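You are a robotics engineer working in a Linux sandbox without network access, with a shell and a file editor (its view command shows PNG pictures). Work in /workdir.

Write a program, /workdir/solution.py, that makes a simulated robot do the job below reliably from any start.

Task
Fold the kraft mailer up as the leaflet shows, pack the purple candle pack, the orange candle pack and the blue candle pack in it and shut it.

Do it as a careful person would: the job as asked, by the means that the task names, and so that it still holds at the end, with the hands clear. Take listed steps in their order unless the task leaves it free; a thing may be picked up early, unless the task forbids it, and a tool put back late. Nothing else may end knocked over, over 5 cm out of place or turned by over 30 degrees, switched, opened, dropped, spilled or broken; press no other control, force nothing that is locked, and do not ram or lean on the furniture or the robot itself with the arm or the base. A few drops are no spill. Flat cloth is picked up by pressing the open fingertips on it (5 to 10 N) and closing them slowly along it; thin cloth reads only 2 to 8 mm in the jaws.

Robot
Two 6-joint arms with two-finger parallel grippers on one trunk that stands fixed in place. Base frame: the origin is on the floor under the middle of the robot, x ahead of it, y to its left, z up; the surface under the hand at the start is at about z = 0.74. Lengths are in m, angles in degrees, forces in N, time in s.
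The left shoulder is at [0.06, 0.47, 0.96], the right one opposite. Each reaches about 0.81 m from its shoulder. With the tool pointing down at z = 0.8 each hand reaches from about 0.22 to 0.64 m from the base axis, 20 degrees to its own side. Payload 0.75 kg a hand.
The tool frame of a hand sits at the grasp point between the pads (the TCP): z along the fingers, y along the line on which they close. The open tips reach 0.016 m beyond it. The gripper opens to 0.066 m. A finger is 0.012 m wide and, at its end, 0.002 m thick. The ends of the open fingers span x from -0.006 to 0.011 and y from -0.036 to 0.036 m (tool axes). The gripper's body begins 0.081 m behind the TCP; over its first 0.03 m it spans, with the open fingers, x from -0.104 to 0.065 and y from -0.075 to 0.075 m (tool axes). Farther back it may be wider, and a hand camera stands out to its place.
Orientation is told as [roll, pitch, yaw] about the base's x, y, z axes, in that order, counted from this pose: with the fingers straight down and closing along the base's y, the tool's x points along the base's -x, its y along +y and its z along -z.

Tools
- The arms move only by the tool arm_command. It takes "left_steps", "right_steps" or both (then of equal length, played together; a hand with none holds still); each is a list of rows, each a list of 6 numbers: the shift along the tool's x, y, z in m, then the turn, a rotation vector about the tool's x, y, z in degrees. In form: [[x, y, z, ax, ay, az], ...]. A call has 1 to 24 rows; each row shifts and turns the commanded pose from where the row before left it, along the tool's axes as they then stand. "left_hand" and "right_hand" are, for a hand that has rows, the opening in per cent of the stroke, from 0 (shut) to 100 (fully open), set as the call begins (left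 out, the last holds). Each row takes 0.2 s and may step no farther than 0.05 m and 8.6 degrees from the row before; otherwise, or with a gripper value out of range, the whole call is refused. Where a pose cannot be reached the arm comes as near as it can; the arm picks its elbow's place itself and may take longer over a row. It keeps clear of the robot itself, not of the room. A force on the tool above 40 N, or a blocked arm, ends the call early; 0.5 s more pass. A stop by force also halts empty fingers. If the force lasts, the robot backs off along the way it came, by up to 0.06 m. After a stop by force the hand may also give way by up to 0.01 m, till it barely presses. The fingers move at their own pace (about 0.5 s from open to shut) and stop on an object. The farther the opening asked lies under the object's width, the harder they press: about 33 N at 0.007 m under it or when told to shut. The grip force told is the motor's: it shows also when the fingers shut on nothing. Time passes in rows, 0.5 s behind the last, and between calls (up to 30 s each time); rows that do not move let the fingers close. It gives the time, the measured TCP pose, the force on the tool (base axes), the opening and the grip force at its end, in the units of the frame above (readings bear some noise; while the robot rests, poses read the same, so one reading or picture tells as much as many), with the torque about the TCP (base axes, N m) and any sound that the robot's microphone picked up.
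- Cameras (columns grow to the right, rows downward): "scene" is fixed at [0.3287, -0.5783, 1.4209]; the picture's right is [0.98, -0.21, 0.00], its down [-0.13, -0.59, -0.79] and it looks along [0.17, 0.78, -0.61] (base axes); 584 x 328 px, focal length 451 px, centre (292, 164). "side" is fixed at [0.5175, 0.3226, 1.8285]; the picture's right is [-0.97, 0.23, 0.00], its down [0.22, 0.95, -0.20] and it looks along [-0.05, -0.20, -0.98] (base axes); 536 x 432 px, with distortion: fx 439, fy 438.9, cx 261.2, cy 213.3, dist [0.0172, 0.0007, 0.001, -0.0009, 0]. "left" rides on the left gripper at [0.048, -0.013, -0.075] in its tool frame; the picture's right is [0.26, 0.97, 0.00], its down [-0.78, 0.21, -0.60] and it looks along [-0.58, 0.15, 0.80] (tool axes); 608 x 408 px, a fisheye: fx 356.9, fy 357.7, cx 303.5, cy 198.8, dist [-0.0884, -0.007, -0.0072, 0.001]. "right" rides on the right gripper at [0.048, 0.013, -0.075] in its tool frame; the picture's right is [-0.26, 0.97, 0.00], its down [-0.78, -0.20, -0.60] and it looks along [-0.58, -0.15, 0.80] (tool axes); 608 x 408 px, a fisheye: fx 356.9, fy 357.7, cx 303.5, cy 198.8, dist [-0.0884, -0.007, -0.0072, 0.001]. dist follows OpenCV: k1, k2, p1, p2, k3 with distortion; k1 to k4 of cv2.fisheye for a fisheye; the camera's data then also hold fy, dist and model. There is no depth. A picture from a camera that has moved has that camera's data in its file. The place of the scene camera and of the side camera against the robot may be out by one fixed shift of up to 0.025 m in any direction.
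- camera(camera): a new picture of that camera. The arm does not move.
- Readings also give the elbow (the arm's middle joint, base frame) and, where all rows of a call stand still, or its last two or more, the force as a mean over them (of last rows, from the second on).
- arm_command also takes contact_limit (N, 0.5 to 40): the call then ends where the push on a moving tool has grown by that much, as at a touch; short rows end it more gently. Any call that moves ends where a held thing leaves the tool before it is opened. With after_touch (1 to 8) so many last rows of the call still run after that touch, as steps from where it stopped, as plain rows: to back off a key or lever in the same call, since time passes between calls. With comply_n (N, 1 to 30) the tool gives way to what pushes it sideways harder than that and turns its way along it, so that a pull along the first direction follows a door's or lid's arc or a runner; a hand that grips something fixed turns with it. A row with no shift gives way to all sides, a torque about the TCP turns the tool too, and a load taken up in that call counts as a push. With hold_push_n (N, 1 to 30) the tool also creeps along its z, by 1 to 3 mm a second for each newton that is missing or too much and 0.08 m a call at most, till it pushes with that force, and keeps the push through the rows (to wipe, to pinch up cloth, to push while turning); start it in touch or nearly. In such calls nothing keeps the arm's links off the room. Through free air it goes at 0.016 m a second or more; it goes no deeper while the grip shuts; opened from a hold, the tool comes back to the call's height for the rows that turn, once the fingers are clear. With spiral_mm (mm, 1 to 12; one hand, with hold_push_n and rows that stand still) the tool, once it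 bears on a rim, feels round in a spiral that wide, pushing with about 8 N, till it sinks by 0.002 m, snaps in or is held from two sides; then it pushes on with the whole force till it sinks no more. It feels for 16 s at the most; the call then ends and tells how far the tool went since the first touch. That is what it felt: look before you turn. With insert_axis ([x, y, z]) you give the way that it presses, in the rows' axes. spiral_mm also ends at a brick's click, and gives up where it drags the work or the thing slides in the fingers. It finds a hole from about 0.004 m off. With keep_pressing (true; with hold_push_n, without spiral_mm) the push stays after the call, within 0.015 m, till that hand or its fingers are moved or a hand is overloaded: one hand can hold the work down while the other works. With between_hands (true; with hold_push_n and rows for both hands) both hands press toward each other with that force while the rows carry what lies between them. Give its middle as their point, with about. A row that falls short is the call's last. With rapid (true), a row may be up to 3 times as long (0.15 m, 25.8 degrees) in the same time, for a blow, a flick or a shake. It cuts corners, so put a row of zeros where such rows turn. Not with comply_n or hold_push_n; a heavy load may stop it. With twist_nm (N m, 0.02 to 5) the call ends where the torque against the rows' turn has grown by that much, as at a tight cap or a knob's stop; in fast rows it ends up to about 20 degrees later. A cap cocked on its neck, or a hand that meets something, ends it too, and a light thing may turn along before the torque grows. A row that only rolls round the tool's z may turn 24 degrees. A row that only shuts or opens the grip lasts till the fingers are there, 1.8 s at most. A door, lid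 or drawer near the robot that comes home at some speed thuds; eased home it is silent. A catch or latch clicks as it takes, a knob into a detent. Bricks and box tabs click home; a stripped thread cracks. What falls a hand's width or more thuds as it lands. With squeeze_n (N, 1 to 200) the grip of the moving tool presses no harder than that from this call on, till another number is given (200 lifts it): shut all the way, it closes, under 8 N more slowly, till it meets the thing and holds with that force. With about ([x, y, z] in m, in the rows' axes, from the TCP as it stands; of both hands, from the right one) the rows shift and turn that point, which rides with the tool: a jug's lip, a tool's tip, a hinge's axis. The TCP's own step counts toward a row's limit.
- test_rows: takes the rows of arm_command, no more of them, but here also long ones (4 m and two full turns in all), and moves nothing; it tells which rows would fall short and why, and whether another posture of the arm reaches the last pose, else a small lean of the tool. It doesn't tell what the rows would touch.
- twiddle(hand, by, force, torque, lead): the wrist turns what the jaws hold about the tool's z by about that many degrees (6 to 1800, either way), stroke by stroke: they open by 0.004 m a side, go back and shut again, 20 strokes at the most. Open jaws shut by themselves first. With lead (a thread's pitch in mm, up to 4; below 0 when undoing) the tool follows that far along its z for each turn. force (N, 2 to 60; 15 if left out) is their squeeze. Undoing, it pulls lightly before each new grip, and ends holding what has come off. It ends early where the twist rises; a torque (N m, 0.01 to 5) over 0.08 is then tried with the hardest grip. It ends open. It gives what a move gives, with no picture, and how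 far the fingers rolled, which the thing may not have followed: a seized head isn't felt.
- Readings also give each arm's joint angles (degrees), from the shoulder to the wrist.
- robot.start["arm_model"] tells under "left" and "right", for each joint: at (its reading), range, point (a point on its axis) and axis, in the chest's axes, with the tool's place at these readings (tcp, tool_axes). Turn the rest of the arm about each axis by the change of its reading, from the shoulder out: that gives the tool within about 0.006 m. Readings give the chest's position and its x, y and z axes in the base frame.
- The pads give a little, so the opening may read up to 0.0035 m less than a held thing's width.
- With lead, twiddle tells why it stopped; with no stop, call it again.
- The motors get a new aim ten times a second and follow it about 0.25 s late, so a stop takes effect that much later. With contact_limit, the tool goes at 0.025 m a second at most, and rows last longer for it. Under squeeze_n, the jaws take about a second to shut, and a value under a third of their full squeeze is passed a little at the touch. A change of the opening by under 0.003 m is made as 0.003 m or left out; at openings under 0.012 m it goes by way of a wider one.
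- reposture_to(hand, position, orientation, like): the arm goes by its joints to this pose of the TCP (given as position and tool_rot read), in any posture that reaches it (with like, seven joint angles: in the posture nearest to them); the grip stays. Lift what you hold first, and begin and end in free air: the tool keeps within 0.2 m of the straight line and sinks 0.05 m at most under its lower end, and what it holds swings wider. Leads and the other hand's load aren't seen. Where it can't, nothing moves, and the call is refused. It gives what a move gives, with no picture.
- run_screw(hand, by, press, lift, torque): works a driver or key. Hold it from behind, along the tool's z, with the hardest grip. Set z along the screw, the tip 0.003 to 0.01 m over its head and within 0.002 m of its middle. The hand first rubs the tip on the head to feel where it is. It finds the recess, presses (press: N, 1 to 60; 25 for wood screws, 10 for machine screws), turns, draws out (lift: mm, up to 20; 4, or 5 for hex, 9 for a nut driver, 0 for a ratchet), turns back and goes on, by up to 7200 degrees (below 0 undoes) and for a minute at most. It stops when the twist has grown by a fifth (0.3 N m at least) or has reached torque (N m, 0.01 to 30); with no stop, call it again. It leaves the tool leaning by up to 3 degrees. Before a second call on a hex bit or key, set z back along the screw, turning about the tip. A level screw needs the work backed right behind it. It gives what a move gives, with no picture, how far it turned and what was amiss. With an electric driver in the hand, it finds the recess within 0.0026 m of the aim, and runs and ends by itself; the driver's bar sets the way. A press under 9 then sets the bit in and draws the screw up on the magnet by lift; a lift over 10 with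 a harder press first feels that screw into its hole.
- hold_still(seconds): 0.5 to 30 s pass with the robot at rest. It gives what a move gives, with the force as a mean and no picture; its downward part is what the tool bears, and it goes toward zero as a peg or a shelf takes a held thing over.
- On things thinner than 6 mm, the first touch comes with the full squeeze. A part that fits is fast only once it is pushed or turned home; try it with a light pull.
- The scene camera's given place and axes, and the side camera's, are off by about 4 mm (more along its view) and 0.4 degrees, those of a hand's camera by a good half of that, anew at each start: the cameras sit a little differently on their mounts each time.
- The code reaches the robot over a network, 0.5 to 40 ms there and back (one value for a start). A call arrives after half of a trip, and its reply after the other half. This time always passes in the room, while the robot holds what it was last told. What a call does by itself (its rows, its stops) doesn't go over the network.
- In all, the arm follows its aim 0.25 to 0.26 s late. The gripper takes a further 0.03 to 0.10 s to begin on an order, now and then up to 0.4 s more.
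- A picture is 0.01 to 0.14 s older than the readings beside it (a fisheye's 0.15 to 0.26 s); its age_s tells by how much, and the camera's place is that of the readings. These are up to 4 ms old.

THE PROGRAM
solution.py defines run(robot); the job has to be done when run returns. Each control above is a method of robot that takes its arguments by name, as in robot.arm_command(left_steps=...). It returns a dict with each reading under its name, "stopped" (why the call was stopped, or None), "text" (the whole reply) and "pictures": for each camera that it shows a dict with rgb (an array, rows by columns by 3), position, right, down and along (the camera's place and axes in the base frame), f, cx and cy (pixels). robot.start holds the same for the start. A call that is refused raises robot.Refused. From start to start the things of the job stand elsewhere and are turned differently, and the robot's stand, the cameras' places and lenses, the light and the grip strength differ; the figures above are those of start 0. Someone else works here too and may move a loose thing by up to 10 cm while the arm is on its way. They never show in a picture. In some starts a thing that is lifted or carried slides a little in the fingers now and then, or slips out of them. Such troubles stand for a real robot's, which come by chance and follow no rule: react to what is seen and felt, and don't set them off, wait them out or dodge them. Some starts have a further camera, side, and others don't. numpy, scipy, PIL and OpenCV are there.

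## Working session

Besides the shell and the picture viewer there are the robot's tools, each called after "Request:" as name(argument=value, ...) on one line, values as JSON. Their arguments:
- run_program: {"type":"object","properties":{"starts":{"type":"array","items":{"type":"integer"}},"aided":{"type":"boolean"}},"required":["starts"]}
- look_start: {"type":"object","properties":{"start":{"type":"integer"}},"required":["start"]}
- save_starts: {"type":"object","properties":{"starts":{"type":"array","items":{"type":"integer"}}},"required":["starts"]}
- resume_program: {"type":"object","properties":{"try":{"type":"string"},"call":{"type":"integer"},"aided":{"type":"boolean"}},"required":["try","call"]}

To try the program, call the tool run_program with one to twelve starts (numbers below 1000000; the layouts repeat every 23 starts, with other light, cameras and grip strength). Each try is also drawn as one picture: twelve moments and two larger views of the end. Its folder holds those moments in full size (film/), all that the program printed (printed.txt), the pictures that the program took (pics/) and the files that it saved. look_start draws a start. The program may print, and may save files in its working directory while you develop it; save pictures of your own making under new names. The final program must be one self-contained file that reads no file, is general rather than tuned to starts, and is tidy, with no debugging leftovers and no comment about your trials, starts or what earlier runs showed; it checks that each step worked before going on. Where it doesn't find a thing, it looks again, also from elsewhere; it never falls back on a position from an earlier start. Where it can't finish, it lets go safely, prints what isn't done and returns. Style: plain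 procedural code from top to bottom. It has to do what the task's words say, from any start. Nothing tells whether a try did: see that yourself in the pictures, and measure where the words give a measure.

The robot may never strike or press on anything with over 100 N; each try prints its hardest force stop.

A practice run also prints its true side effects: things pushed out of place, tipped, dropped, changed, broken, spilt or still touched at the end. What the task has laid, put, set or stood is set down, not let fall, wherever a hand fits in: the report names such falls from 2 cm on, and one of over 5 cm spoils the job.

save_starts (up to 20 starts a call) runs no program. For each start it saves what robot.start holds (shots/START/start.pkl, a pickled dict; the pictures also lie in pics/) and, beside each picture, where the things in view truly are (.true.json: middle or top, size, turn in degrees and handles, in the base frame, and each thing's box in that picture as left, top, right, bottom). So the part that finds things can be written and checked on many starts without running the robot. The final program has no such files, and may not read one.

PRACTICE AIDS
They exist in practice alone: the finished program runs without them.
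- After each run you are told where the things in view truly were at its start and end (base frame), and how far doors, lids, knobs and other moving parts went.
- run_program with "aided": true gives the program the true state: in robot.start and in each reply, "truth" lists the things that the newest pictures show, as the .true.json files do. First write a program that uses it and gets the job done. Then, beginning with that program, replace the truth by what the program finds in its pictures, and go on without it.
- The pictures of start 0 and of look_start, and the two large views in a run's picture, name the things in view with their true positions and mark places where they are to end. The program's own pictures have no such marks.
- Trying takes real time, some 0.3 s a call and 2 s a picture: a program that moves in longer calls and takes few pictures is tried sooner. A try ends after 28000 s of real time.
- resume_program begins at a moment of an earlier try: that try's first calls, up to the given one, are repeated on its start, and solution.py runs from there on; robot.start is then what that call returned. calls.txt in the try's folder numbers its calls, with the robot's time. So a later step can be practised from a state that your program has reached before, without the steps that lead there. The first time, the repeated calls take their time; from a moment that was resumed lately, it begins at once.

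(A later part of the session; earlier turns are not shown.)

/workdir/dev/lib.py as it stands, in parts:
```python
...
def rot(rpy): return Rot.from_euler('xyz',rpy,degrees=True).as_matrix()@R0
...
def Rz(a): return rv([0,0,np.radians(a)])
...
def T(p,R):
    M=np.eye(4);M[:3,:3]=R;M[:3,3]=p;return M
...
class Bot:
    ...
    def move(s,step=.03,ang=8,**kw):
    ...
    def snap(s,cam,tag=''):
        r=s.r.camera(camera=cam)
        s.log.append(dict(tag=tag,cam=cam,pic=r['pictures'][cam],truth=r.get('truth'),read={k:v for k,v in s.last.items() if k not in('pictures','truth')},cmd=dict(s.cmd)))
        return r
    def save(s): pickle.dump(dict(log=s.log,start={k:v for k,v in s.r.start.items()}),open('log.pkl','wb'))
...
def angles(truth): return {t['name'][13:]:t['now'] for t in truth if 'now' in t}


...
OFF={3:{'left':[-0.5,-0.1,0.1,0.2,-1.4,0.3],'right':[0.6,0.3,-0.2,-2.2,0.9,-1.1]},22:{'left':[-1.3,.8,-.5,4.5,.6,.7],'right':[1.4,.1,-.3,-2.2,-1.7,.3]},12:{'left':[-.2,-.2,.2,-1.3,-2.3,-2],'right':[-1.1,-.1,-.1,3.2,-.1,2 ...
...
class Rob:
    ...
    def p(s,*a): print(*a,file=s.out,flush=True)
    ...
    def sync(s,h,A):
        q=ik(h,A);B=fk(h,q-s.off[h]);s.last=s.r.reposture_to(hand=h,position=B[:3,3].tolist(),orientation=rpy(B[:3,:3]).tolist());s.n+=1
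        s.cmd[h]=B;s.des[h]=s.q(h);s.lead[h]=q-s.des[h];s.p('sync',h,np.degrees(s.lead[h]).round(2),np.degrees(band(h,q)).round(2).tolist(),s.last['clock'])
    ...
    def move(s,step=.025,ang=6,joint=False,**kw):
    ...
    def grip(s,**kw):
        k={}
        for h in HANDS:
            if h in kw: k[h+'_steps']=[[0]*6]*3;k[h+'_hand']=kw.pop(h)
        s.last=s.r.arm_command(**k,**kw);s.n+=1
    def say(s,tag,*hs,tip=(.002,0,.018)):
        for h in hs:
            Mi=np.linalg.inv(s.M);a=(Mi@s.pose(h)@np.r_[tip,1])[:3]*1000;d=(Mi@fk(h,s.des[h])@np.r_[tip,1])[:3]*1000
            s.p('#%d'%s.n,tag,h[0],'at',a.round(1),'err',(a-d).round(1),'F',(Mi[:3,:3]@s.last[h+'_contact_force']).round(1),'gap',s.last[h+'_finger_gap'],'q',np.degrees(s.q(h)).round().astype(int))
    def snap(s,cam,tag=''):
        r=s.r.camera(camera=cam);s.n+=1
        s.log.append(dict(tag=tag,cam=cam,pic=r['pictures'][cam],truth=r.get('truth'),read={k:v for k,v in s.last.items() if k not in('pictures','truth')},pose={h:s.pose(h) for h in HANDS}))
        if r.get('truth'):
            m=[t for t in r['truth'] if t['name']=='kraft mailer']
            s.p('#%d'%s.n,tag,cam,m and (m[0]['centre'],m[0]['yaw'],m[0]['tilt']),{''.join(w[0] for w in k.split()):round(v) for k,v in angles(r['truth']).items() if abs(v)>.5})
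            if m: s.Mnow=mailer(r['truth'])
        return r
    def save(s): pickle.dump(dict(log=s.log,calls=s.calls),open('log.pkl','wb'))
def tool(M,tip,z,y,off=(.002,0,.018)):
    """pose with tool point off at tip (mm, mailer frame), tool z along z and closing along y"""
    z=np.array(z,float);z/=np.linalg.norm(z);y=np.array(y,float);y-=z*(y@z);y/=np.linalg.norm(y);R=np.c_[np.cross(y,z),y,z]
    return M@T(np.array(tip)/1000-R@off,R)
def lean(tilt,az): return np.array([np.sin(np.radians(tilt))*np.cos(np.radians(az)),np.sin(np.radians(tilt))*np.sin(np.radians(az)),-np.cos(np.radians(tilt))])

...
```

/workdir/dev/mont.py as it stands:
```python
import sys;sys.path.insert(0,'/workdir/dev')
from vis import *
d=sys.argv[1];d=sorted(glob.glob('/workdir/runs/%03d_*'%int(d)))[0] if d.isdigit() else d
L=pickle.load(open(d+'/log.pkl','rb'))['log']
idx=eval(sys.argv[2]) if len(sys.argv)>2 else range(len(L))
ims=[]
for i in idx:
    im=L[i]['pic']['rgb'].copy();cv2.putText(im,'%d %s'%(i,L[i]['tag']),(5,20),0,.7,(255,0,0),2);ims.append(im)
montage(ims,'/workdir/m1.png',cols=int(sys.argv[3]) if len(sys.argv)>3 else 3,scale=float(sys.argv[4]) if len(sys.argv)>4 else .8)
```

Request:
run_program(starts=[3], aided=true)

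```text
start 3: the program crashed; ended at 74 s after 49 calls; force stops 0; side effects: none; picture: runs/016_start3/film.png
truly, at the start (base frame, m): kraft mailer middle [0.362, 0.038, 0.741], turned -51.0 degrees; candle pack middle [0.321, -0.263, 0.787], turned -179.0 degrees; kraft mailer inside top [0.365, 0.041, 0.743], turned -51.0 degrees; candle pack middle [0.322, -0.327, 0.787], turned -179.0 degrees; candle pack middle [0.324, -0.391, 0.787], turned -179.0 degrees; kraft mailer front wall middle [0.295, -0.016, 0.741], turned to 0.0 degrees (shut 90.0, open 0.0); order rack middle [0.322, -0.327, 0.756], turned -179.0 degrees; kraft mailer left front ear middle [0.218, 0.08, 0.741], turned to -0.0 degrees (shut 90.0, open 0.0); kraft mailer right front ear middle [0.374, -0.112, 0.741], turned to -0.0 degrees (shut 90.0, open 0.0); kraft mailer left outer wall middle [0.277, 0.144, 0.741], turned to -0.0 degrees (shut 90.0, open 0.0); red t-shirt middle [0.67, -0.457, 0.767], its own corners (two of the hem, then the upper outer ends) [[0.644, -0.534, 0.745], [0.567, -0.38, 0.745], [0.695, -0.393, 0.745], [0.683, -0.478, 0.745]], the middle of its top edge [0.697, -0.39, 0.746], 19% lying open; kraft mailer right outer wall middle [0.448, -0.067, 0.741], turned to -0.0 degrees (shut 90.0, open 0.0); kraft mailer back wall middle [0.43, 0.093, 0.741], turned to -0.0 degrees (shut 90.0, open 0.0); kraft mailer left wall top middle [0.254, 0.171, 0.741], turned to -0.0 degrees (shut 90.0, open 0.0); plastic tray middle [0.65, -0.47, 0.758], turned -90.0 degrees; kraft mailer left back ear middle [0.35, 0.188, 0.741], turned to 0.0 degrees (shut 90.0, open 0.0)
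truly, at the end (base frame, m): kraft mailer middle [0.357, 0.061, 0.742], turned -54.0 degrees; candle pack middle [0.321, -0.263, 0.787], turned -179.0 degrees; kraft mailer inside top [0.36, 0.063, 0.743], turned -54.0 degrees; candle pack middle [0.322, -0.327, 0.787], turned -179.0 degrees; candle pack middle [0.324, -0.391, 0.787], turned -179.0 degrees; kraft mailer right front ear middle [0.362, -0.089, 0.742], turned to 2.2 degrees (shut 90.0, open 0.0); kraft mailer right outer wall middle [0.437, -0.049, 0.742], turned to 0.0 degrees (shut 90.0, open 0.0); kraft mailer right wall top middle [0.459, -0.077, 0.742], turned to 0.0 degrees (shut 90.0, open 0.0); kraft mailer front wall middle [0.287, 0.01, 0.742], turned to -0.0 degrees (shut 90.0, open 0.0); kraft mailer right inner wall middle [0.479, -0.106, 0.742], turned to -0.0 degrees (shut 90.0, open 0.0); kraft mailer right back ear middle [0.499, 0.012, 0.742], turned to 0.0 degrees (shut 90.0, open 0.0); kraft mailer back wall middle [0.427, 0.112, 0.742], turned to -0.0 degrees (shut 90.0, open 0.0); kraft mailer left lid wing middle [0.426, 0.256, 0.742], turned to 0.0 degrees (shut 90.0, open 0.0); kraft mailer left front ear middle [0.215, 0.11, 0.742], turned to 0.0 degrees (shut 90.0, open 0.0); order rack middle [0.322, -0.327, 0.756], turned -179.0 degrees; kraft mailer left back ear middle [0.352, 0.211, 0.742], turned to 0.0 degrees (shut 90.0, open 0.0)
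truly, parts that move: kraft mailer front wall turns from 90 (shut) to 0 (open) degrees: 0 at the start, 0 to 0 on the way, -0 at the end; kraft mailer left front ear turns from 90 (shut) to 0 (open) degrees: -0 at the start, -0 to -0 on the way, 0 at the end; kraft mailer right front ear turns from 90 (shut) to 0 (open) degrees: -0 at the start, -0 to 2.3 on the way, 2.2 at the end; kraft mailer left outer wall turns from 90 (shut) to 0 (open) degrees: -0 at the start, -0 to -0 on the way, 0 at the end; kraft mailer right outer wall turns from 90 (shut) to 0 (open) degrees: -0 at the start, -0 to -0 on the way, 0 at the end; kraft mailer back wall turns from 90 (shut) to 0 (open) degrees: -0 at the start, -0 to -0 on the way, -0 at the end; kraft mailer left wall top turns from 90 (shut) to 0 (open) degrees: -0 at the start, -0 to -0 on the way, -0 at the end; kraft mailer left back ear turns from 90 (shut) to 0 (open) degrees: 0 at the start, 0 to 0 on the way, 0 at the end
Traceback (most recent call last):
  File "solution.py", line 5, in run
    try: go(b,M)
         ~~^^^^^
  File "solution.py", line 30, in go
    b.move(right=[on(b.M,t,28) for t in np.linspace(max(th,35),top,8)],ang=7);b.say('held',h);b.snap(h,'held%d'%top)
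    ~~~~~~^^^^^^^^^^^^^^^^^^^^^^^^^^^^^^^^^^^^^^^^^^^^^^^^^^^^^^^^^^^^^^^^^^^
  File "/workdir/dev/lib.py", line 133, in move
    if not ok(qb[h],2): s.p('NOT OK',h,None if qb[h] is None else np.degrees(qb[h]).round());raise RuntimeError('reach')
                                                                                             ^^^^^^^^^^^^^^^^^^^^^^^^^^^
RuntimeError: reach
```

```bash
cd /workdir; cat $(ls -d runs/* | tail -1)/out.txt
```

```text
sync left [ 0.31 -1.27  0.04 -0.05 -0.07  0.46] [[-0.23, -1.42, -0.76, -0.1, -0.03, -0.34], [0.23, -0.69, -0.01, 0.0, 0.06, 0.34]] 2.1
sync right [-0.16 -0.48 -1.05  0.2  -0.29 -0.38] [[-0.23, -2.17, -0.74, -0.1, -0.04, -0.33], [0.23, -0.76, 0.0, 0.01, 0.06, 0.34]] 3.5
#7 squeeze r at [ 88.3 -83.9   0.5] err [-1.3 -2.9 -2.4] F [-1.2  2.1  9.5] gap 0.0607 q [48 42 86  3 52  8]
#8 rot r at [ 92.6 -83.1   1.7] err [-3.6 -2.1 -3.4] F [ 0.6 -5.1  9.8] gap 0.0446 q [ 56  44  81 -16  60  26]
#9 rot15 right ([0.363, 0.037, 0.742], -51.0, 0) {'rfe': 2}
#10 rot r at [ 99.  -85.5   2.8] err [-2.1 -4.5 -7.5] F [ 3.8 -6.8  7.4] gap 0.0152 q [ 63  50  74 -28  71  36]
#11 rot30 right ([0.363, 0.032, 0.742], -50.0, 0) {'rfe': 2}
#12 rot r at [103.3 -86.8   2.9] err [ 9.3 -5.8 -5.2] F [  7.8 -12.8  13.7] gap 0.0 q [ 67  58  65 -36  83  41]
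#13 rot42 right ([0.364, 0.031, 0.742], -50.0, 0) {'rfe': 2}
#18 free right ([0.357, 0.061, 0.742], -54.0, 0) {'rfe': 2}
#21 under right ([0.357, 0.061, 0.742], -54.0, 0) {'rfe': 2}
#24 pinch right ([0.357, 0.061, 0.742], -54.0, 0) {'rfe': 2}
#26 held r at [109.6 -85.7  29.6] err [ 0.2 -0.7  1.8] F [ 1.   1.4 -5.1] gap 0.0 q [45 39 88 25 53 -7]
#27 held70 right ([0.357, 0.061, 0.742], -54.0, 0) {'rfe': 2}
#30 free right ([0.357, 0.061, 0.742], -54.0, 0) {'rfe': 2}
#32 held r at [ 98.9 -86.3  30.6] err [-0.9 -1.3  1.1] F [  3.3 -10.1   2.2] gap 0.0 q [54 40 82  0 57 18]
#33 held90 right ([0.357, 0.061, 0.742], -54.0, 0) {'rfe': 2}
#36 free right ([0.357, 0.061, 0.742], -54.0, 0) {'rfe': 2}
#38 held r at [ 91.2 -86.   29.4] err [ 1.  -1.   1.6] F [  6.1 -11.6   2.6] gap 0.0 q [ 63  48  71 -19  72  35]
#39 held110 right ([0.357, 0.061, 0.742], -54.0, 0) {'rfe': 2}
#42 free right ([0.357, 0.061, 0.742], -54.0, 0) {'rfe': 2}
#44 held r at [ 81.9 -86.6  22.7] err [ 0.1 -1.6 -0.3] F [  8.1 -12.8   3.3] gap 0.0 q [ 70  61  54 -32  90  41]
#45 held130 right ([0.357, 0.061, 0.742], -54.0, 0) {'rfe': 2}
#48 free right ([0.357, 0.061, 0.742], -54.0, 0) {'rfe': 2}
NOT OK right [ 73.  77.  31. -44. 108.  37.]
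```

```bash
cd /workdir; cat > solution.py <<'E'
import sys; sys.path.insert(0,'/workdir/dev')
from lib import *
def run(robot):
    robot.start.update(robot.hold_still(seconds=.5))
    M=T([.329,.081,.74],Rz(-51));b=Rob(robot,OFF[3],M)
    try: go(b,M)
    finally: b.save()
def pz(M,x,y,z,a,g,s=-1):
    return tool(M,(x,y,z),lean(a,0),s*lean(a+90,0),(.002,-s*g/2000,.018))
def on(M,th,r,tilt=None,g=0):
    return pz(M,99.8+r*np.cos(np.radians(th)),-85,1.5+r*np.sin(np.radians(th)),th-90 if tilt is None else tilt,g)
def go(b,M):
    h='right';th=26
    b.sync(h,pz(M,175,-85,90,-55,0))
    b.move(right=on(M,26,70,-55),right_hand=24/.66)
    b.move(right=on(M,26,28,-55));b.snap(h,'under')
    b.grip(right=0,squeeze_n=15);b.snap(h,'pinch');b.say('pinch',h)
    M2=T([.39,-.04,.74],Rz(-51))
    b.move(right=on(M2,35,28));b.snap(h,'moved');b.M=M2
    for top in(70,90,110,130,146):
        b.grip(right=0,squeeze_n=15)
        b.move(right=[on(b.M,t,28) for t in np.linspace(max(th,35),top,8)],ang=7);b.say('held',h);b.snap(h,'held%d'%top)
        th=max(35,.55*(top-10))
        b.move(right=[on(b.M,t,28) for t in np.linspace(top,th,8)],ang=7)
        b.grip(right=30/.66);r=b.snap(h,'free');b.M=b.Mnow
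    b.r.hold_still(seconds=20);b.snap(h,'later');b.snap('scene')
E
```

```text
(no output)
```

Request:
resume_program(try="015_start3", call=27, aided=true)

```text
start 3: the program ran to its end; ended at 122 s after 42 calls; force stops 0; side effects: none; picture: runs/017_start3/film.png
truly, at the start (base frame, m): kraft mailer middle [0.362, 0.038, 0.741], turned -51.0 degrees; candle pack middle [0.321, -0.263, 0.787], turned -179.0 degrees; kraft mailer inside top [0.365, 0.041, 0.743], turned -51.0 degrees; candle pack middle [0.322, -0.327, 0.787], turned -179.0 degrees; candle pack middle [0.324, -0.391, 0.787], turned -179.0 degrees; kraft mailer front wall middle [0.295, -0.016, 0.741], turned to 0.0 degrees (shut 90.0, open 0.0); order rack middle [0.322, -0.327, 0.756], turned -179.0 degrees; kraft mailer left front ear middle [0.218, 0.08, 0.741], turned to -0.0 degrees (shut 90.0, open 0.0); kraft mailer right front ear middle [0.374, -0.112, 0.741], turned to -0.0 degrees (shut 90.0, open 0.0); kraft mailer left outer wall middle [0.277, 0.144, 0.741], turned to -0.0 degrees (shut 90.0, open 0.0); red t-shirt middle [0.67, -0.457, 0.767], its own corners (two of the hem, then the upper outer ends) [[0.644, -0.534, 0.745], [0.567, -0.38, 0.745], [0.695, -0.393, 0.745], [0.683, -0.478, 0.745]], the middle of its top edge [0.697, -0.39, 0.746], 19% lying open; kraft mailer right outer wall middle [0.448, -0.067, 0.741], turned to -0.0 degrees (shut 90.0, open 0.0); kraft mailer back wall middle [0.43, 0.093, 0.741], turned to -0.0 degrees (shut 90.0, open 0.0); kraft mailer left wall top middle [0.254, 0.171, 0.741], turned to -0.0 degrees (shut 90.0, open 0.0); plastic tray middle [0.65, -0.47, 0.758], turned -90.0 degrees; kraft mailer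 left back ear middle [0.35, 0.188, 0.741], turned to 0.0 degrees (shut 90.0, open 0.0)
truly, at the end (base frame, m): kraft mailer middle [0.372, -0.058, 0.742], turned -51.0 degrees; candle pack middle [0.321, -0.263, 0.787], turned -179.0 degrees; kraft mailer inside top [0.375, -0.056, 0.743], turned -51.0 degrees; candle pack middle [0.322, -0.327, 0.787], turned -179.0 degrees; candle pack middle [0.324, -0.391, 0.787], turned -179.0 degrees; kraft mailer right front ear middle [0.373, -0.194, 0.765], turned to 74.7 degrees (shut 90.0, open 0.0); kraft mailer right outer wall middle [0.458, -0.164, 0.742], turned to 0.0 degrees (shut 90.0, open 0.0); kraft mailer right wall top middle [0.48, -0.192, 0.742], turned to 0.2 degrees (shut 90.0, open 0.0); kraft mailer front wall middle [0.305, -0.112, 0.742], turned to -0.0 degrees (shut 90.0, open 0.0); kraft mailer right inner wall middle [0.503, -0.219, 0.742], turned to 0.2 degrees (shut 90.0, open 0.0); order rack middle [0.322, -0.327, 0.756], turned -179.0 degrees; kraft mailer right back ear middle [0.516, -0.101, 0.742], turned to 0.4 degrees (shut 90.0, open 0.0); kraft mailer back wall middle [0.44, -0.004, 0.742], turned to -0.0 degrees (shut 90.0, open 0.0); kraft mailer left front ear middle [0.228, -0.015, 0.742], turned to 0.6 degrees (shut 90.0, open 0.0); kraft mailer right lid wing middle [0.579, -0.04, 0.742], turned to 0.1 degrees (shut 90.0, open 0.0); kraft mailer left outer wall middle [0.287, 0.048, 0.742], turned to 0.2 degrees (shut 90.0, open 0.0)
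truly, parts that move: kraft mailer front wall turns from 90 (shut) to 0 (open) degrees: 0 at the start, -2.3 to 0.4 on the way, -0 at the end; kraft mailer left front ear turns from 90 (shut) to 0 (open) degrees: -0 at the start, -0.1 to 0.6 on the way, 0.6 at the end; kraft mailer right front ear turns from 90 (shut) to 0 (open) degrees: -0 at the start, -0 to 145.7 on the way, 74.7 at the end; kraft mailer left outer wall turns from 90 (shut) to 0 (open) degrees: -0 at the start, -0 to 0.8 on the way, 0.2 at the end; kraft mailer right outer wall turns from 90 (shut) to 0 (open) degrees: -0 at the start, -0 to 0.4 on the way, 0 at the end; kraft mailer back wall turns from 90 (shut) to 0 (open) degrees: -0 at the start, -0 to 0.3 on the way, -0 at the end; kraft mailer left wall top turns from 90 (shut) to 0 (open) degrees: -0 at the start, -0 to -0 on the way, -0 at the end; kraft mailer left back ear turns from 90 (shut) to 0 (open) degrees: 0 at the start, 0 to 0.9 on the way, 0.9 at the end
```

```bash
cd /workdir; ls -d runs/* | tail -1; cat $(ls -d runs/* | tail -1)/out.txt
```

```text
runs/017_start3
sync right [-0.13 -0.53  0.08  0.53  0.16 -0.31] [[-0.23, -2.21, -0.59, 0.05, 0.13, -0.21], [0.23, -0.77, 0.11, 0.5, 0.34, 0.33]] 43.7
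#4 under right ([0.329, 0.081, 0.742], -51.0, 0) {'rfe': 26, 'llw': 1}
#6 pinch right ([0.329, 0.081, 0.742], -51.0, 0) {'rfe': 33, 'llw': 1}
#6 pinch r at [121.8 -84.9  15.4] err [-3.2  0.1  1.6] F [1.4 2.2 2.1] gap 0.0023 q [ 34  52  86  62  68 -43]
#8 moved right ([0.391, -0.042, 0.743], -51.0, 1) {'rfe': 34, 'low': 1}
#10 held r at [108.5 -84.6  29.6] err [-0.9  0.4  1.8] F [ 0.9 10.1 -4.4] gap 0.002 q [ 32  35  96  25  54 -23]
#11 held70 right ([0.39, -0.04, 0.743], -51.0, 1) {'rfe': 68, 'lfe': 1, 'low': 1}
#14 free right ([0.39, -0.042, 0.742], -51.0, 0) {'rfe': 32, 'lfe': 1}
#16 held r at [ 99.6 -86.5  31.6] err [-0.2 -1.5  2.1] F [ 0.4 -0.7 -5.1] gap 0.002 q [42 33 97  0 50  3]
#17 held90 right ([0.387, -0.045, 0.742], -52.0, 0) {'rfe': 89, 'lfe': 1}
#20 free right ([0.386, -0.045, 0.742], -51.0, 0) {'rfe': 44, 'lfe': 1}
#22 held r at [ 88.1 -84.   31.5] err [-2.1  1.   3.7] F [ 0.6 -7.5  4.5] gap 0.002 q [ 53  35  95 -23  57  28]
#23 held110 right ([0.383, -0.049, 0.742], -52.0, 0) {'rfe': 109, 'lfe': 1}
#26 free right ([0.382, -0.049, 0.742], -51.0, 0) {'rfe': 55, 'lfe': 1}
#28 held r at [ 80.2 -84.9  26.4] err [-1.6  0.1  3.5] F [ 2.5 -3.6  2.9] gap 0.002 q [ 62  43  90 -39  70  44]
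#29 held130 right ([0.378, -0.056, 0.741], -52.0, 0) {'rfe': 130, 'lfe': 1, 'lbe': 1}
#32 free right ([0.377, -0.053, 0.742], -51.0, 0) {'rfe': 66, 'lfe': 1}
#34 held r at [ 75.5 -85.8  19.6] err [-1.  -0.8  2.5] F [ 4.5 -7.8  3.3] gap 0.0023 q [ 67  52  84 -47  83  52]
#35 held146 right ([0.373, -0.062, 0.742], -52.0, 0) {'rfe': 146, 'lfe': 1, 'lbe': 1}
#38 free right ([0.372, -0.058, 0.742], -51.0, 0) {'rfe': 75, 'lfe': 1}
#39 later right ([0.372, -0.058, 0.742], -51.0, 0) {'rfe': 75, 'lfe': 1}
#40  scene ([0.372, -0.058, 0.742], -51.0, 0) {'rfe': 75, 'lfe': 1}
```

```bash
cd /workdir; tail -3 runs/017_start3/calls.txt; cat > solution.py <<'E'
import sys; sys.path.insert(0,'/workdir/dev')
from lib import *
def run(robot):
    robot.start.update(robot.hold_still(seconds=.5))
    M=T([.372,-.058,.74],Rz(-51));b=Rob(robot,OFF[3],M)
    try: go(b,M)
    finally: b.save()
def pz(M,x,y,z,a,g,s=-1):
    return tool(M,(x,y,z),lean(a,0),s*lean(a+90,0),(.002,-s*g/2000,.018))
def on(M,th,r,tilt=None,g=0,dz=0,t=0):
    c,s=np.cos(np.radians(th)),np.sin(np.radians(th))
    return pz(M,99.8+r*c+t*s,-85,1.5+r*s-t*c+dz,th-90 if tilt is None else tilt,g)
def go(b,M):
    h='right';th=75
    b.sync(h,on(M,75,70))
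    b.move(right=on(M,75,28),right_hand=30/.66)
    b.grip(right=0,squeeze_n=25);b.snap(h,'pinch')
    for dz in(10,25,50,80):
        b.move(right=on(M,75,28,dz=dz));r=b.snap(h,'lift%d'%dz)
        b.p([(t['name'][13:],t['centre'][2],t.get('now')) for t in r['truth'] if 'kraft' in t['name']])
    b.snap('scene')
    b.move(right=on(M,75,28));b.grip(right=30/.66);r=b.snap(h,'free');b.M=M=b.Mnow;th=angles(r['truth'])['right front ear']
    b.move(right=on(M,th,37));b.grip(right=0,squeeze_n=20)
    b.move(right=[on(M,t,37) for t in np.linspace(th,135,8)],ang=7);b.snap(h,'held')
    for g in(6,10,14,18,22): b.move(right=on(M,135,37,45,-g,t=1.5),right_hand=g/.66)
    b.snap(h,'opened')
    b.move(right=on(M,138,37,5,-22,t=1.5),ang=5);b.snap(h,'upright')
    for t in(150,160,170,176):
        b.move(right=on(M,t,37,5,-22,t=1.5),step=.004);b.say('flat',h,tip=(.002,-.011,.018));b.snap(h,'flat%d'%t)
    b.move(right=[on(M,t,37,5,-22,t=1.5) for t in np.linspace(176,85,12)]);b.move(right=on(M,85,80,0,-22,t=4));r=b.snap(h,'free');b.M=M=b.Mnow;th=angles(r['truth'])['right front ear']
    b.move(right=on(M,th,70),right_hand=30/.66);b.move(right=on(M,th,28));b.grip(right=0,squeeze_n=20)
    b.move(right=on(M,th,28,dz=1));b.snap(h,'again')
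    b.grip(right=40/.66);b.move(right=on(M,th,90))
E
```

```text
67 121.5 s hold_still
68 121.5 s camera
69 121.6 s camera
```

```bash
cd /workdir; python3 - <<'E'
s=open('solution.py').read()
s=s.replace("""    b.move(right=on(M,th,28,dz=1));b.snap(h,'again')
    b.grip(right=40/.66);b.move(right=on(M,th,90))
""","""    for t0 in(60,35):
        b.grip(right=0);b.move(right=[on(M,t,28) for t in np.linspace(th,t0,6)],ang=7);b.snap(h,'back%d'%t0)
        b.move(right=[on(M,t,28) for t in np.linspace(t0,th-10,6)],ang=7);b.grip(right=40/.66);r=b.snap(h,'free');M=b.Mnow;th=angles(r['truth'])['right front ear']
        b.move(right=on(M,th,28))
    b.move(right=on(M,th,90))
""")
open('solution.py','w').write(s)
E
tail -8 solution.py
```

```text
        b.move(right=on(M,t,37,5,-22,t=1.5),step=.004);b.say('flat',h,tip=(.002,-.011,.018));b.snap(h,'flat%d'%t)
    b.move(right=[on(M,t,37,5,-22,t=1.5) for t in np.linspace(176,85,12)]);b.move(right=on(M,85,80,0,-22,t=4));r=b.snap(h,'free');b.M=M=b.Mnow;th=angles(r['truth'])['right front ear']
    b.move(right=on(M,th,70),right_hand=30/.66);b.move(right=on(M,th,28));b.grip(right=0,squeeze_n=20)
    for t0 in(60,35):
        b.grip(right=0);b.move(right=[on(M,t,28) for t in np.linspace(th,t0,6)],ang=7);b.snap(h,'back%d'%t0)
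        b.move(right=[on(M,t,28) for t in np.linspace(t0,th-10,6)],ang=7);b.grip(right=40/.66);r=b.snap(h,'free');M=b.Mnow;th=angles(r['truth'])['right front ear']
        b.move(right=on(M,th,28))
    b.move(right=on(M,th,90))
```

Request:
resume_program(try="017_start3", call=69, aided=true)

```text
start 3: the program crashed; ended at 127 s after 7 calls; force stops 0; side effects: mailer right front ear is still touched; picture: runs/018_start3/film.png
truly, at the start (base frame, m): kraft mailer middle [0.362, 0.038, 0.741], turned -51.0 degrees; candle pack middle [0.321, -0.263, 0.787], turned -179.0 degrees; kraft mailer inside top [0.365, 0.041, 0.743], turned -51.0 degrees; candle pack middle [0.322, -0.327, 0.787], turned -179.0 degrees; candle pack middle [0.324, -0.391, 0.787], turned -179.0 degrees; kraft mailer front wall middle [0.295, -0.016, 0.741], turned to 0.0 degrees (shut 90.0, open 0.0); order rack middle [0.322, -0.327, 0.756], turned -179.0 degrees; kraft mailer left front ear middle [0.218, 0.08, 0.741], turned to -0.0 degrees (shut 90.0, open 0.0); kraft mailer right front ear middle [0.374, -0.112, 0.741], turned to -0.0 degrees (shut 90.0, open 0.0); kraft mailer left outer wall middle [0.277, 0.144, 0.741], turned to -0.0 degrees (shut 90.0, open 0.0); red t-shirt middle [0.67, -0.457, 0.767], its own corners (two of the hem, then the upper outer ends) [[0.644, -0.534, 0.745], [0.567, -0.38, 0.745], [0.695, -0.393, 0.745], [0.683, -0.478, 0.745]], the middle of its top edge [0.697, -0.39, 0.746], 19% lying open; kraft mailer right outer wall middle [0.448, -0.067, 0.741], turned to -0.0 degrees (shut 90.0, open 0.0); kraft mailer back wall middle [0.43, 0.093, 0.741], turned to -0.0 degrees (shut 90.0, open 0.0); kraft mailer left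 wall top middle [0.254, 0.171, 0.741], turned to -0.0 degrees (shut 90.0, open 0.0); plastic tray middle [0.65, -0.47, 0.758], turned -90.0 degrees; kraft mailer left back ear middle [0.35, 0.188, 0.741], turned to 0.0 degrees (shut 90.0, open 0.0)
truly, at the end (base frame, m): kraft mailer middle [0.371, -0.059, 0.746], turned -51.0 degrees; candle pack middle [0.321, -0.263, 0.787], turned -179.0 degrees; kraft mailer inside top [0.374, -0.056, 0.748], turned -51.0 degrees; candle pack middle [0.322, -0.327, 0.787], turned -179.0 degrees; candle pack middle [0.324, -0.391, 0.787], turned -179.0 degrees; kraft mailer right front ear middle [0.372, -0.195, 0.773], turned to 73.5 degrees (shut 90.0, open 0.0); kraft mailer right outer wall middle [0.457, -0.165, 0.75], turned to 0.0 degrees (shut 90.0, open 0.0); kraft mailer right wall top middle [0.479, -0.193, 0.751], turned to 0.2 degrees (shut 90.0, open 0.0); kraft mailer front wall middle [0.304, -0.113, 0.747], turned to -0.3 degrees (shut 90.0, open 0.0); kraft mailer right inner wall middle [0.501, -0.22, 0.752], turned to 0.2 degrees (shut 90.0, open 0.0); order rack middle [0.322, -0.327, 0.756], turned -179.0 degrees; kraft mailer right back ear middle [0.515, -0.102, 0.749], turned to 0.4 degrees (shut 90.0, open 0.0); kraft mailer back wall middle [0.439, -0.005, 0.746], turned to 0.0 degrees (shut 90.0, open 0.0); kraft mailer left front ear middle [0.227, -0.016, 0.744], turned to 0.6 degrees (shut 90.0, open 0.0); kraft mailer right lid wing middle [0.577, -0.041, 0.748], turned to 0.1 degrees (shut 90.0, open 0.0); kraft mailer left outer wall middle [0.286, 0.047, 0.743], turned to 0.6 degrees (shut 90.0, open 0.0)
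truly, parts that move: kraft mailer front wall turns from 90 (shut) to 0 (open) degrees: 0 at the start, -0.3 to 0.4 on the way, -0.3 at the end; kraft mailer left front ear turns from 90 (shut) to 0 (open) degrees: -0 at the start, -0.1 to 0.6 on the way, 0.6 at the end; kraft mailer right front ear turns from 90 (shut) to 0 (open) degrees: -0 at the start, -0 to 145.7 on the way, 73.5 at the end; kraft mailer left outer wall turns from 90 (shut) to 0 (open) degrees: -0 at the start, -0 to 0.8 on the way, 0.6 at the end; kraft mailer right outer wall turns from 90 (shut) to 0 (open) degrees: -0 at the start, -0 to 0.4 on the way, 0 at the end; kraft mailer back wall turns from 90 (shut) to 0 (open) degrees: -0 at the start, -0 to 0.3 on the way, 0 at the end; kraft mailer left wall top turns from 90 (shut) to 0 (open) degrees: -0 at the start, -0 to -0 on the way, -0 at the end; kraft mailer left back ear turns from 90 (shut) to 0 (open) degrees: 0 at the start, 0 to 0.9 on the way, 0.9 at the end
Traceback (most recent call last):
  File "solution.py", line 6, in run
    try: go(b,M)
         ~~^^^^^
  File "solution.py", line 20, in go
    b.p([(t['name'][13:],t['centre'][2],t.get('now')) for t in r['truth'] if 'kraft' in t['name']])
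                         ~^^^^^^^^^^
KeyError: 'centre'
```

```bash
cd /workdir; ls -d runs/* | tail -1; cat $(ls -d runs/* | tail -1)/out.txt
```

```text
runs/018_start3
sync right [-0.31 -1.65 -0.03  0.11  0.37  0.19] [[-0.23, -1.96, -0.63, -0.05, 0.01, -0.3], [0.23, -0.74, 0.09, 0.17, 0.08, 0.34]] 123.4
#4 pinch right ([0.372, -0.058, 0.742], -51.0, 0) {'rfe': 75, 'lfe': 1}
#6 lift10 right ([0.371, -0.059, 0.746], -51.0, 2) {'rfe': 74, 'lfe': 1, 'low': 1}
```

```bash
cd /workdir; sed -i "s/ for t in r\['truth'\] if 'kraft' in t\['name'\]\])/ for t in r['truth'] if 'now' in t])/" solution.py; grep -n "b.p(" solution.py
```

```text
20:        b.p([(t['name'][13:],t['centre'][2],t.get('now')) for t in r['truth'] if 'now' in t])
```

Request:
resume_program(try="017_start3", call=69, aided=true)

```text
start 3: the program ran to its end; ended at 176 s after 58 calls; force stops 0; side effects: none; picture: runs/019_start3/film.png
truly, at the start (base frame, m): kraft mailer middle [0.362, 0.038, 0.741], turned -51.0 degrees; candle pack middle [0.321, -0.263, 0.787], turned -179.0 degrees; kraft mailer inside top [0.365, 0.041, 0.743], turned -51.0 degrees; candle pack middle [0.322, -0.327, 0.787], turned -179.0 degrees; candle pack middle [0.324, -0.391, 0.787], turned -179.0 degrees; kraft mailer front wall middle [0.295, -0.016, 0.741], turned to 0.0 degrees (shut 90.0, open 0.0); order rack middle [0.322, -0.327, 0.756], turned -179.0 degrees; kraft mailer left front ear middle [0.218, 0.08, 0.741], turned to -0.0 degrees (shut 90.0, open 0.0); kraft mailer right front ear middle [0.374, -0.112, 0.741], turned to -0.0 degrees (shut 90.0, open 0.0); kraft mailer left outer wall middle [0.277, 0.144, 0.741], turned to -0.0 degrees (shut 90.0, open 0.0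); red t-shirt middle [0.67, -0.457, 0.767], its own corners (two of the hem, then the upper outer ends) [[0.644, -0.534, 0.745], [0.567, -0.38, 0.745], [0.695, -0.393, 0.745], [0.683, -0.478, 0.745]], the middle of its top edge [0.697, -0.39, 0.746], 19% lying open; kraft mailer right outer wall middle [0.448, -0.067, 0.741], turned to -0.0 degrees (shut 90.0, open 0.0); kraft mailer back wall middle [0.43, 0.093, 0.741], turned to -0.0 degrees (shut 90.0, open 0.0); kraft mailer left wall top middle [0.254, 0.171, 0.741], turned to -0.0 degrees (shut 90.0, open 0.0); plastic tray middle [0.65, -0.47, 0.758], turned -90.0 degrees; kraft mailer left back ear middle [0.35, 0.188, 0.741], turned to 0.0 degrees (shut 90.0, open 0.0)
truly, at the end (base frame, m): kraft mailer middle [0.371, -0.043, 0.742], turned -57.0 degrees; candle pack middle [0.321, -0.263, 0.787], turned -179.0 degrees; kraft mailer inside top [0.374, -0.041, 0.743], turned -57.0 degrees; candle pack middle [0.322, -0.327, 0.787], turned -179.0 degrees; candle pack middle [0.324, -0.391, 0.787], turned -179.0 degrees; kraft mailer right front ear middle [0.358, -0.181, 0.763], turned to 66.1 degrees (shut 90.0, open 0.0); kraft mailer right outer wall middle [0.444, -0.158, 0.742], turned to 0.0 degrees (shut 90.0, open 0.0); kraft mailer right wall top middle [0.463, -0.188, 0.742], turned to 0.1 degrees (shut 90.0, open 0.0); kraft mailer right inner wall middle [0.483, -0.217, 0.742], turned to 0.2 degrees (shut 90.0, open 0.0); order rack middle [0.322, -0.327, 0.756], turned -179.0 degrees; kraft mailer front wall middle [0.298, -0.09, 0.742], turned to 0.2 degrees (shut 90.0, open 0.0); kraft mailer right back ear middle [0.509, -0.101, 0.742], turned to 0.4 degrees (shut 90.0, open 0.0); kraft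 mailer back wall middle [0.444, 0.004, 0.742], turned to -0.0 degrees (shut 90.0, open 0.0); kraft mailer right lid wing middle [0.578, -0.048, 0.742], turned to 0.0 degrees (shut 90.0, open 0.0); kraft mailer left front ear middle [0.232, 0.015, 0.742], turned to 0.6 degrees (shut 90.0, open 0.0); kraft mailer lid middle [0.515, 0.049, 0.742], turned to 0.0 degrees (shut 90.0, open 0.0)
truly, parts that move: kraft mailer front wall turns from 90 (shut) to 0 (open) degrees: 0 at the start, -1.7 to 0.3 on the way, 0.2 at the end; kraft mailer left front ear turns from 90 (shut) to 0 (open) degrees: -0 at the start, -0 to 0.6 on the way, 0.6 at the end; kraft mailer right front ear turns from 90 (shut) to 0 (open) degrees: -0 at the start, -0 to 165.3 on the way, 66.1 at the end; kraft mailer left outer wall turns from 90 (shut) to 0 (open) degrees: -0 at the start, -0 to 1.4 on the way, 0.1 at the end; kraft mailer right outer wall turns from 90 (shut) to 0 (open) degrees: -0 at the start, -0 to -0 on the way, 0 at the end; kraft mailer back wall turns from 90 (shut) to 0 (open) degrees: -0 at the start, -0.2 to 0.2 on the way, -0 at the end; kraft mailer left wall top turns from 90 (shut) to 0 (open) degrees: -0 at the start, -0 to 0.5 on the way, 0.5 at the end; kraft mailer left back ear turns from 90 (shut) to 0 (open) degrees: 0 at the start, 0 to 0.9 on the way, 0.9 at the end
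```

```bash
cd /workdir; ls -d runs/* | tail -1; cat $(ls -d runs/* | tail -1)/out.txt
```

```text
runs/019_start3
sync right [-0.24 -1.74  0.04 -0.    0.32  0.  ] [[-0.23, -1.96, -0.63, -0.05, 0.01, -0.3], [0.23, -0.74, 0.09, 0.17, 0.08, 0.34]] 123.5
#4 pinch right ([0.372, -0.058, 0.742], -51.0, 0) {'rfe': 75, 'lfe': 1}
#6 lift10 right ([0.372, -0.059, 0.747], -51.0, 2) {'rfe': 73, 'lfe': 1, 'low': 1}
[('right front ear', 0.773, 73.1), ('right outer wall', 0.751, 0.0), ('right wall top', 0.752, 0.2), ('front wall', 0.748, -0.5), ('right inner wall', 0.753, 0.2), ('right back ear', 0.749, 0.4), ('back wall', 0.746, 0.0), ('left front ear', 0.744, 0.6), ('right lid wing', 0.748, 0.1), ('left outer wall', 0.743, 0.8)]
#8 lift25 right ([0.372, -0.06, 0.757], -51.0, 4) {'rfe': 71, 'fw': -1, 'lfe': 1, 'low': 1}
[('right front ear', 0.789, 70.8), ('right outer wall', 0.767, 0.0), ('right wall top', 0.769, 0.2), ('front wall', 0.759, -1.3), ('right inner wall', 0.772, 0.2), ('right back ear', 0.763, 0.4), ('back wall', 0.754, 0.0), ('left front ear', 0.75, 0.6), ('right lid wing', 0.76, 0.1), ('left outer wall', 0.748, 1.2)]
#10 lift50 right ([0.372, -0.06, 0.774], -51.0, 9) {'rfe': 67, 'fw': -2, 'lfe': 1, 'low': 1}
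[('right front ear', 0.814, 66.8), ('right outer wall', 0.794, 0.0), ('right wall top', 0.799, 0.2), ('front wall', 0.776, -1.7), ('right inner wall', 0.804, 0.2), ('right back ear', 0.789, 0.4), ('back wall', 0.771, -0.2), ('left front ear', 0.759, 0.6), ('right lid wing', 0.784, 0.1), ('left outer wall', 0.755, 1.4)]
#12 lift80 right ([0.373, -0.061, 0.795], -52.0, 14) {'rfe': 62, 'fw': -2, 'lfe': 1, 'low': 1}
[('right front ear', 0.843, 61.5), ('right outer wall', 0.827, 0.0), ('right wall top', 0.835, 0.2), ('right inner wall', 0.844, 0.2), ('front wall', 0.797, -1.7), ('right back ear', 0.821, 0.4), ('back wall', 0.792, -0.2), ('left front ear', 0.768, 0.6), ('right lid wing', 0.816, 0.1), ('left outer wall', 0.764, 1.4)]
#13  scene ([0.373, -0.061, 0.795], -52.0, 14) {'rfe': 62, 'fw': -2, 'lfe': 1, 'low': 1}
#16 free right ([0.372, -0.057, 0.742], -51.0, 0) {'rfe': 74, 'lfe': 1, 'low': 1}
#20 held right ([0.372, -0.062, 0.742], -52.0, 0) {'rfe': 135, 'lfe': 1}
#26 opened right ([0.372, -0.06, 0.742], -52.0, 0) {'rfe': 130, 'lfe': 1}
#28 upright right ([0.371, -0.056, 0.742], -53.0, 0) {'rfe': 124, 'lfe': 1, 'lbe': 1}
#29 flat r at [ 69.8 -84.4  23.2] err [1.3 0.6 1.9] F [ 2.3 -5.6  4.3] gap 0.0224 q [ 50  32 101  -7  48  16]
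#30 flat150 right ([0.37, -0.054, 0.742], -54.0, 0) {'rfe': 135, 'lfe': 1, 'lbe': 1}
#31 flat r at [ 66.5 -84.5  18.6] err [1.  0.5 3. ] F [ 2.  -6.3  3.1] gap 0.0224 q [ 51  32 101  -7  47  17]
#32 flat160 right ([0.37, -0.054, 0.742], -54.0, 0) {'rfe': 145, 'lfe': 1}
#33 flat r at [ 63.5 -84.9  12. ] err [-0.2  0.1  2.6] F [ 2.1 -8.4  3.5] gap 0.0224 q [ 51  33 101  -7  47  17]
#34 flat170 right ([0.37, -0.054, 0.742], -54.0, 0) {'rfe': 158, 'lfe': 1}
#35 flat r at [ 62.6 -84.4   8.7] err [-0.4  0.6  3.1] F [ 2.5 -5.1  2.8] gap 0.0224 q [ 51  34 101  -7  46  17]
#36 flat176 right ([0.37, -0.054, 0.742], -54.0, 0) {'rfe': 165, 'lfe': 1}
#39 free right ([0.369, -0.046, 0.742], -56.0, 0) {'rfe': 87, 'lfe': 1}
#45 back60 right ([0.369, -0.047, 0.742], -56.0, 0) {'rfe': 60, 'lfe': 1}
#48 free right ([0.369, -0.046, 0.742], -57.0, 0) {'rfe': 76, 'lfe': 1}
#52 back35 right ([0.369, -0.044, 0.742], -57.0, 0) {'rfe': 36, 'lfe': 1}
#55 free right ([0.371, -0.043, 0.742], -57.0, 0) {'rfe': 66, 'lfe': 1}
```

```bash
cd /workdir; cat > solution.py <<'E'
import sys; sys.path.insert(0,'/workdir/dev')
from lib import *
def run(robot):
    M=np.eye(4);b=Rob(robot,OFF[3],M)
    try: go(b,M)
    finally: b.save()
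def go(b,M):
    b.sync('right',T([.36,-.36,.98],rot([0,0,20])))
    for p,r in(([.42,.25,.92],[0,0,-20]),([.42,.2,.82],[0,20,-20]),([.45,.45,.9],[0,0,0]),([.4,.5,.95],[20,0,60]),([.42,.3,.95],[0,-20,170])):
        b.sync('left',T(p,rot(r)));b.r.hold_still(seconds=.5);b.snap('left','env')
E
```

```text
(no output)
```

Request:
run_program(starts=[3], aided=true)

```text
start 3: the program ran to its end; ended at 16 s after 16 calls; force stops 0; side effects: none; picture: runs/020_start3/film.png
truly, at the start (base frame, m): kraft mailer middle [0.362, 0.038, 0.741], turned -51.0 degrees; candle pack middle [0.321, -0.263, 0.787], turned -179.0 degrees; kraft mailer inside top [0.365, 0.041, 0.743], turned -51.0 degrees; candle pack middle [0.322, -0.327, 0.787], turned -179.0 degrees; candle pack middle [0.324, -0.391, 0.787], turned -179.0 degrees; kraft mailer front wall middle [0.295, -0.016, 0.741], turned to 0.0 degrees (shut 90.0, open 0.0); order rack middle [0.322, -0.327, 0.756], turned -179.0 degrees; kraft mailer left front ear middle [0.218, 0.08, 0.741], turned to -0.0 degrees (shut 90.0, open 0.0); kraft mailer right front ear middle [0.374, -0.112, 0.741], turned to -0.0 degrees (shut 90.0, open 0.0); kraft mailer left outer wall middle [0.277, 0.144, 0.741], turned to -0.0 degrees (shut 90.0, open 0.0); red t-shirt middle [0.67, -0.457, 0.767], its own corners (two of the hem, then the upper outer ends) [[0.644, -0.534, 0.745], [0.567, -0.38, 0.745], [0.695, -0.393, 0.745], [0.683, -0.478, 0.745]], the middle of its top edge [0.697, -0.39, 0.746], 19% lying open; kraft mailer right outer wall middle [0.448, -0.067, 0.741], turned to -0.0 degrees (shut 90.0, open 0.0); kraft mailer back wall middle [0.43, 0.093, 0.741], turned to -0.0 degrees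 (shut 90.0, open 0.0); kraft mailer left wall top middle [0.254, 0.171, 0.741], turned to -0.0 degrees (shut 90.0, open 0.0); plastic tray middle [0.65, -0.47, 0.758], turned -90.0 degrees; kraft mailer left back ear middle [0.35, 0.188, 0.741], turned to 0.0 degrees (shut 90.0, open 0.0)
truly, at the end (base frame, m): kraft mailer middle [0.362, 0.038, 0.741], turned -51.0 degrees; candle pack middle [0.321, -0.263, 0.787], turned -179.0 degrees; kraft mailer inside top [0.365, 0.041, 0.743], turned -51.0 degrees; candle pack middle [0.322, -0.327, 0.787], turned -179.0 degrees; candle pack middle [0.324, -0.391, 0.787], turned -179.0 degrees; kraft mailer left lid wing middle [0.422, 0.236, 0.741], turned to 0.0 degrees (shut 90.0, open 0.0); order rack middle [0.322, -0.327, 0.756], turned -179.0 degrees; kraft mailer left back ear middle [0.35, 0.188, 0.741], turned to 0.0 degrees (shut 90.0, open 0.0); kraft mailer lid middle [0.495, 0.146, 0.741], turned to -0.0 degrees (shut 90.0, open 0.0); kraft mailer tuck flap middle [0.558, 0.198, 0.741], turned to -0.0 degrees (shut 90.0, open 0.0); kraft mailer left wall top middle [0.254, 0.171, 0.741], turned to -0.0 degrees (shut 90.0, open 0.0); kraft mailer left inner wall middle [0.232, 0.199, 0.741], turned to 0.0 degrees (shut 90.0, open 0.0); kraft mailer left outer wall middle [0.277, 0.144, 0.741], turned to -0.0 degrees (shut 90.0, open 0.0); kraft mailer back wall middle [0.43, 0.093, 0.741], turned to -0.0 degrees (shut 90.0, open 0.0); kraft mailer right front ear middle [0.374, -0.112, 0.741], turned to -0.0 degrees (shut 90.0, open 0.0); kraft mailer right inner wall middle [0.493, -0.123, 0.741], turned to 0.0 degrees (shut 90.0, open 0.0)
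truly, parts that move: kraft mailer front wall turns from 90 (shut) to 0 (open) degrees: 0 at the start, 0 to 0 on the way, 0 at the end; kraft mailer left front ear turns from 90 (shut) to 0 (open) degrees: -0 at the start, -0 to -0 on the way, -0 at the end; kraft mailer right front ear turns from 90 (shut) to 0 (open) degrees: -0 at the start, -0 to -0 on the way, -0 at the end; kraft mailer left outer wall turns from 90 (shut) to 0 (open) degrees: -0 at the start, -0 to -0 on the way, -0 at the end; kraft mailer right outer wall turns from 90 (shut) to 0 (open) degrees: -0 at the start, -0 to -0 on the way, -0 at the end; kraft mailer back wall turns from 90 (shut) to 0 (open) degrees: -0 at the start, -0 to -0 on the way, -0 at the end; kraft mailer left wall top turns from 90 (shut) to 0 (open) degrees: -0 at the start, -0 to -0 on the way, -0 at the end; kraft mailer left back ear turns from 90 (shut) to 0 (open) degrees: 0 at the start, 0 to 0 on the way, 0 at the end
```

```bash
cd /workdir; ls -d runs/* | tail -1; python3 dev/mont.py 20 "range(5)" 3 1
```

```text
runs/020_start3
```

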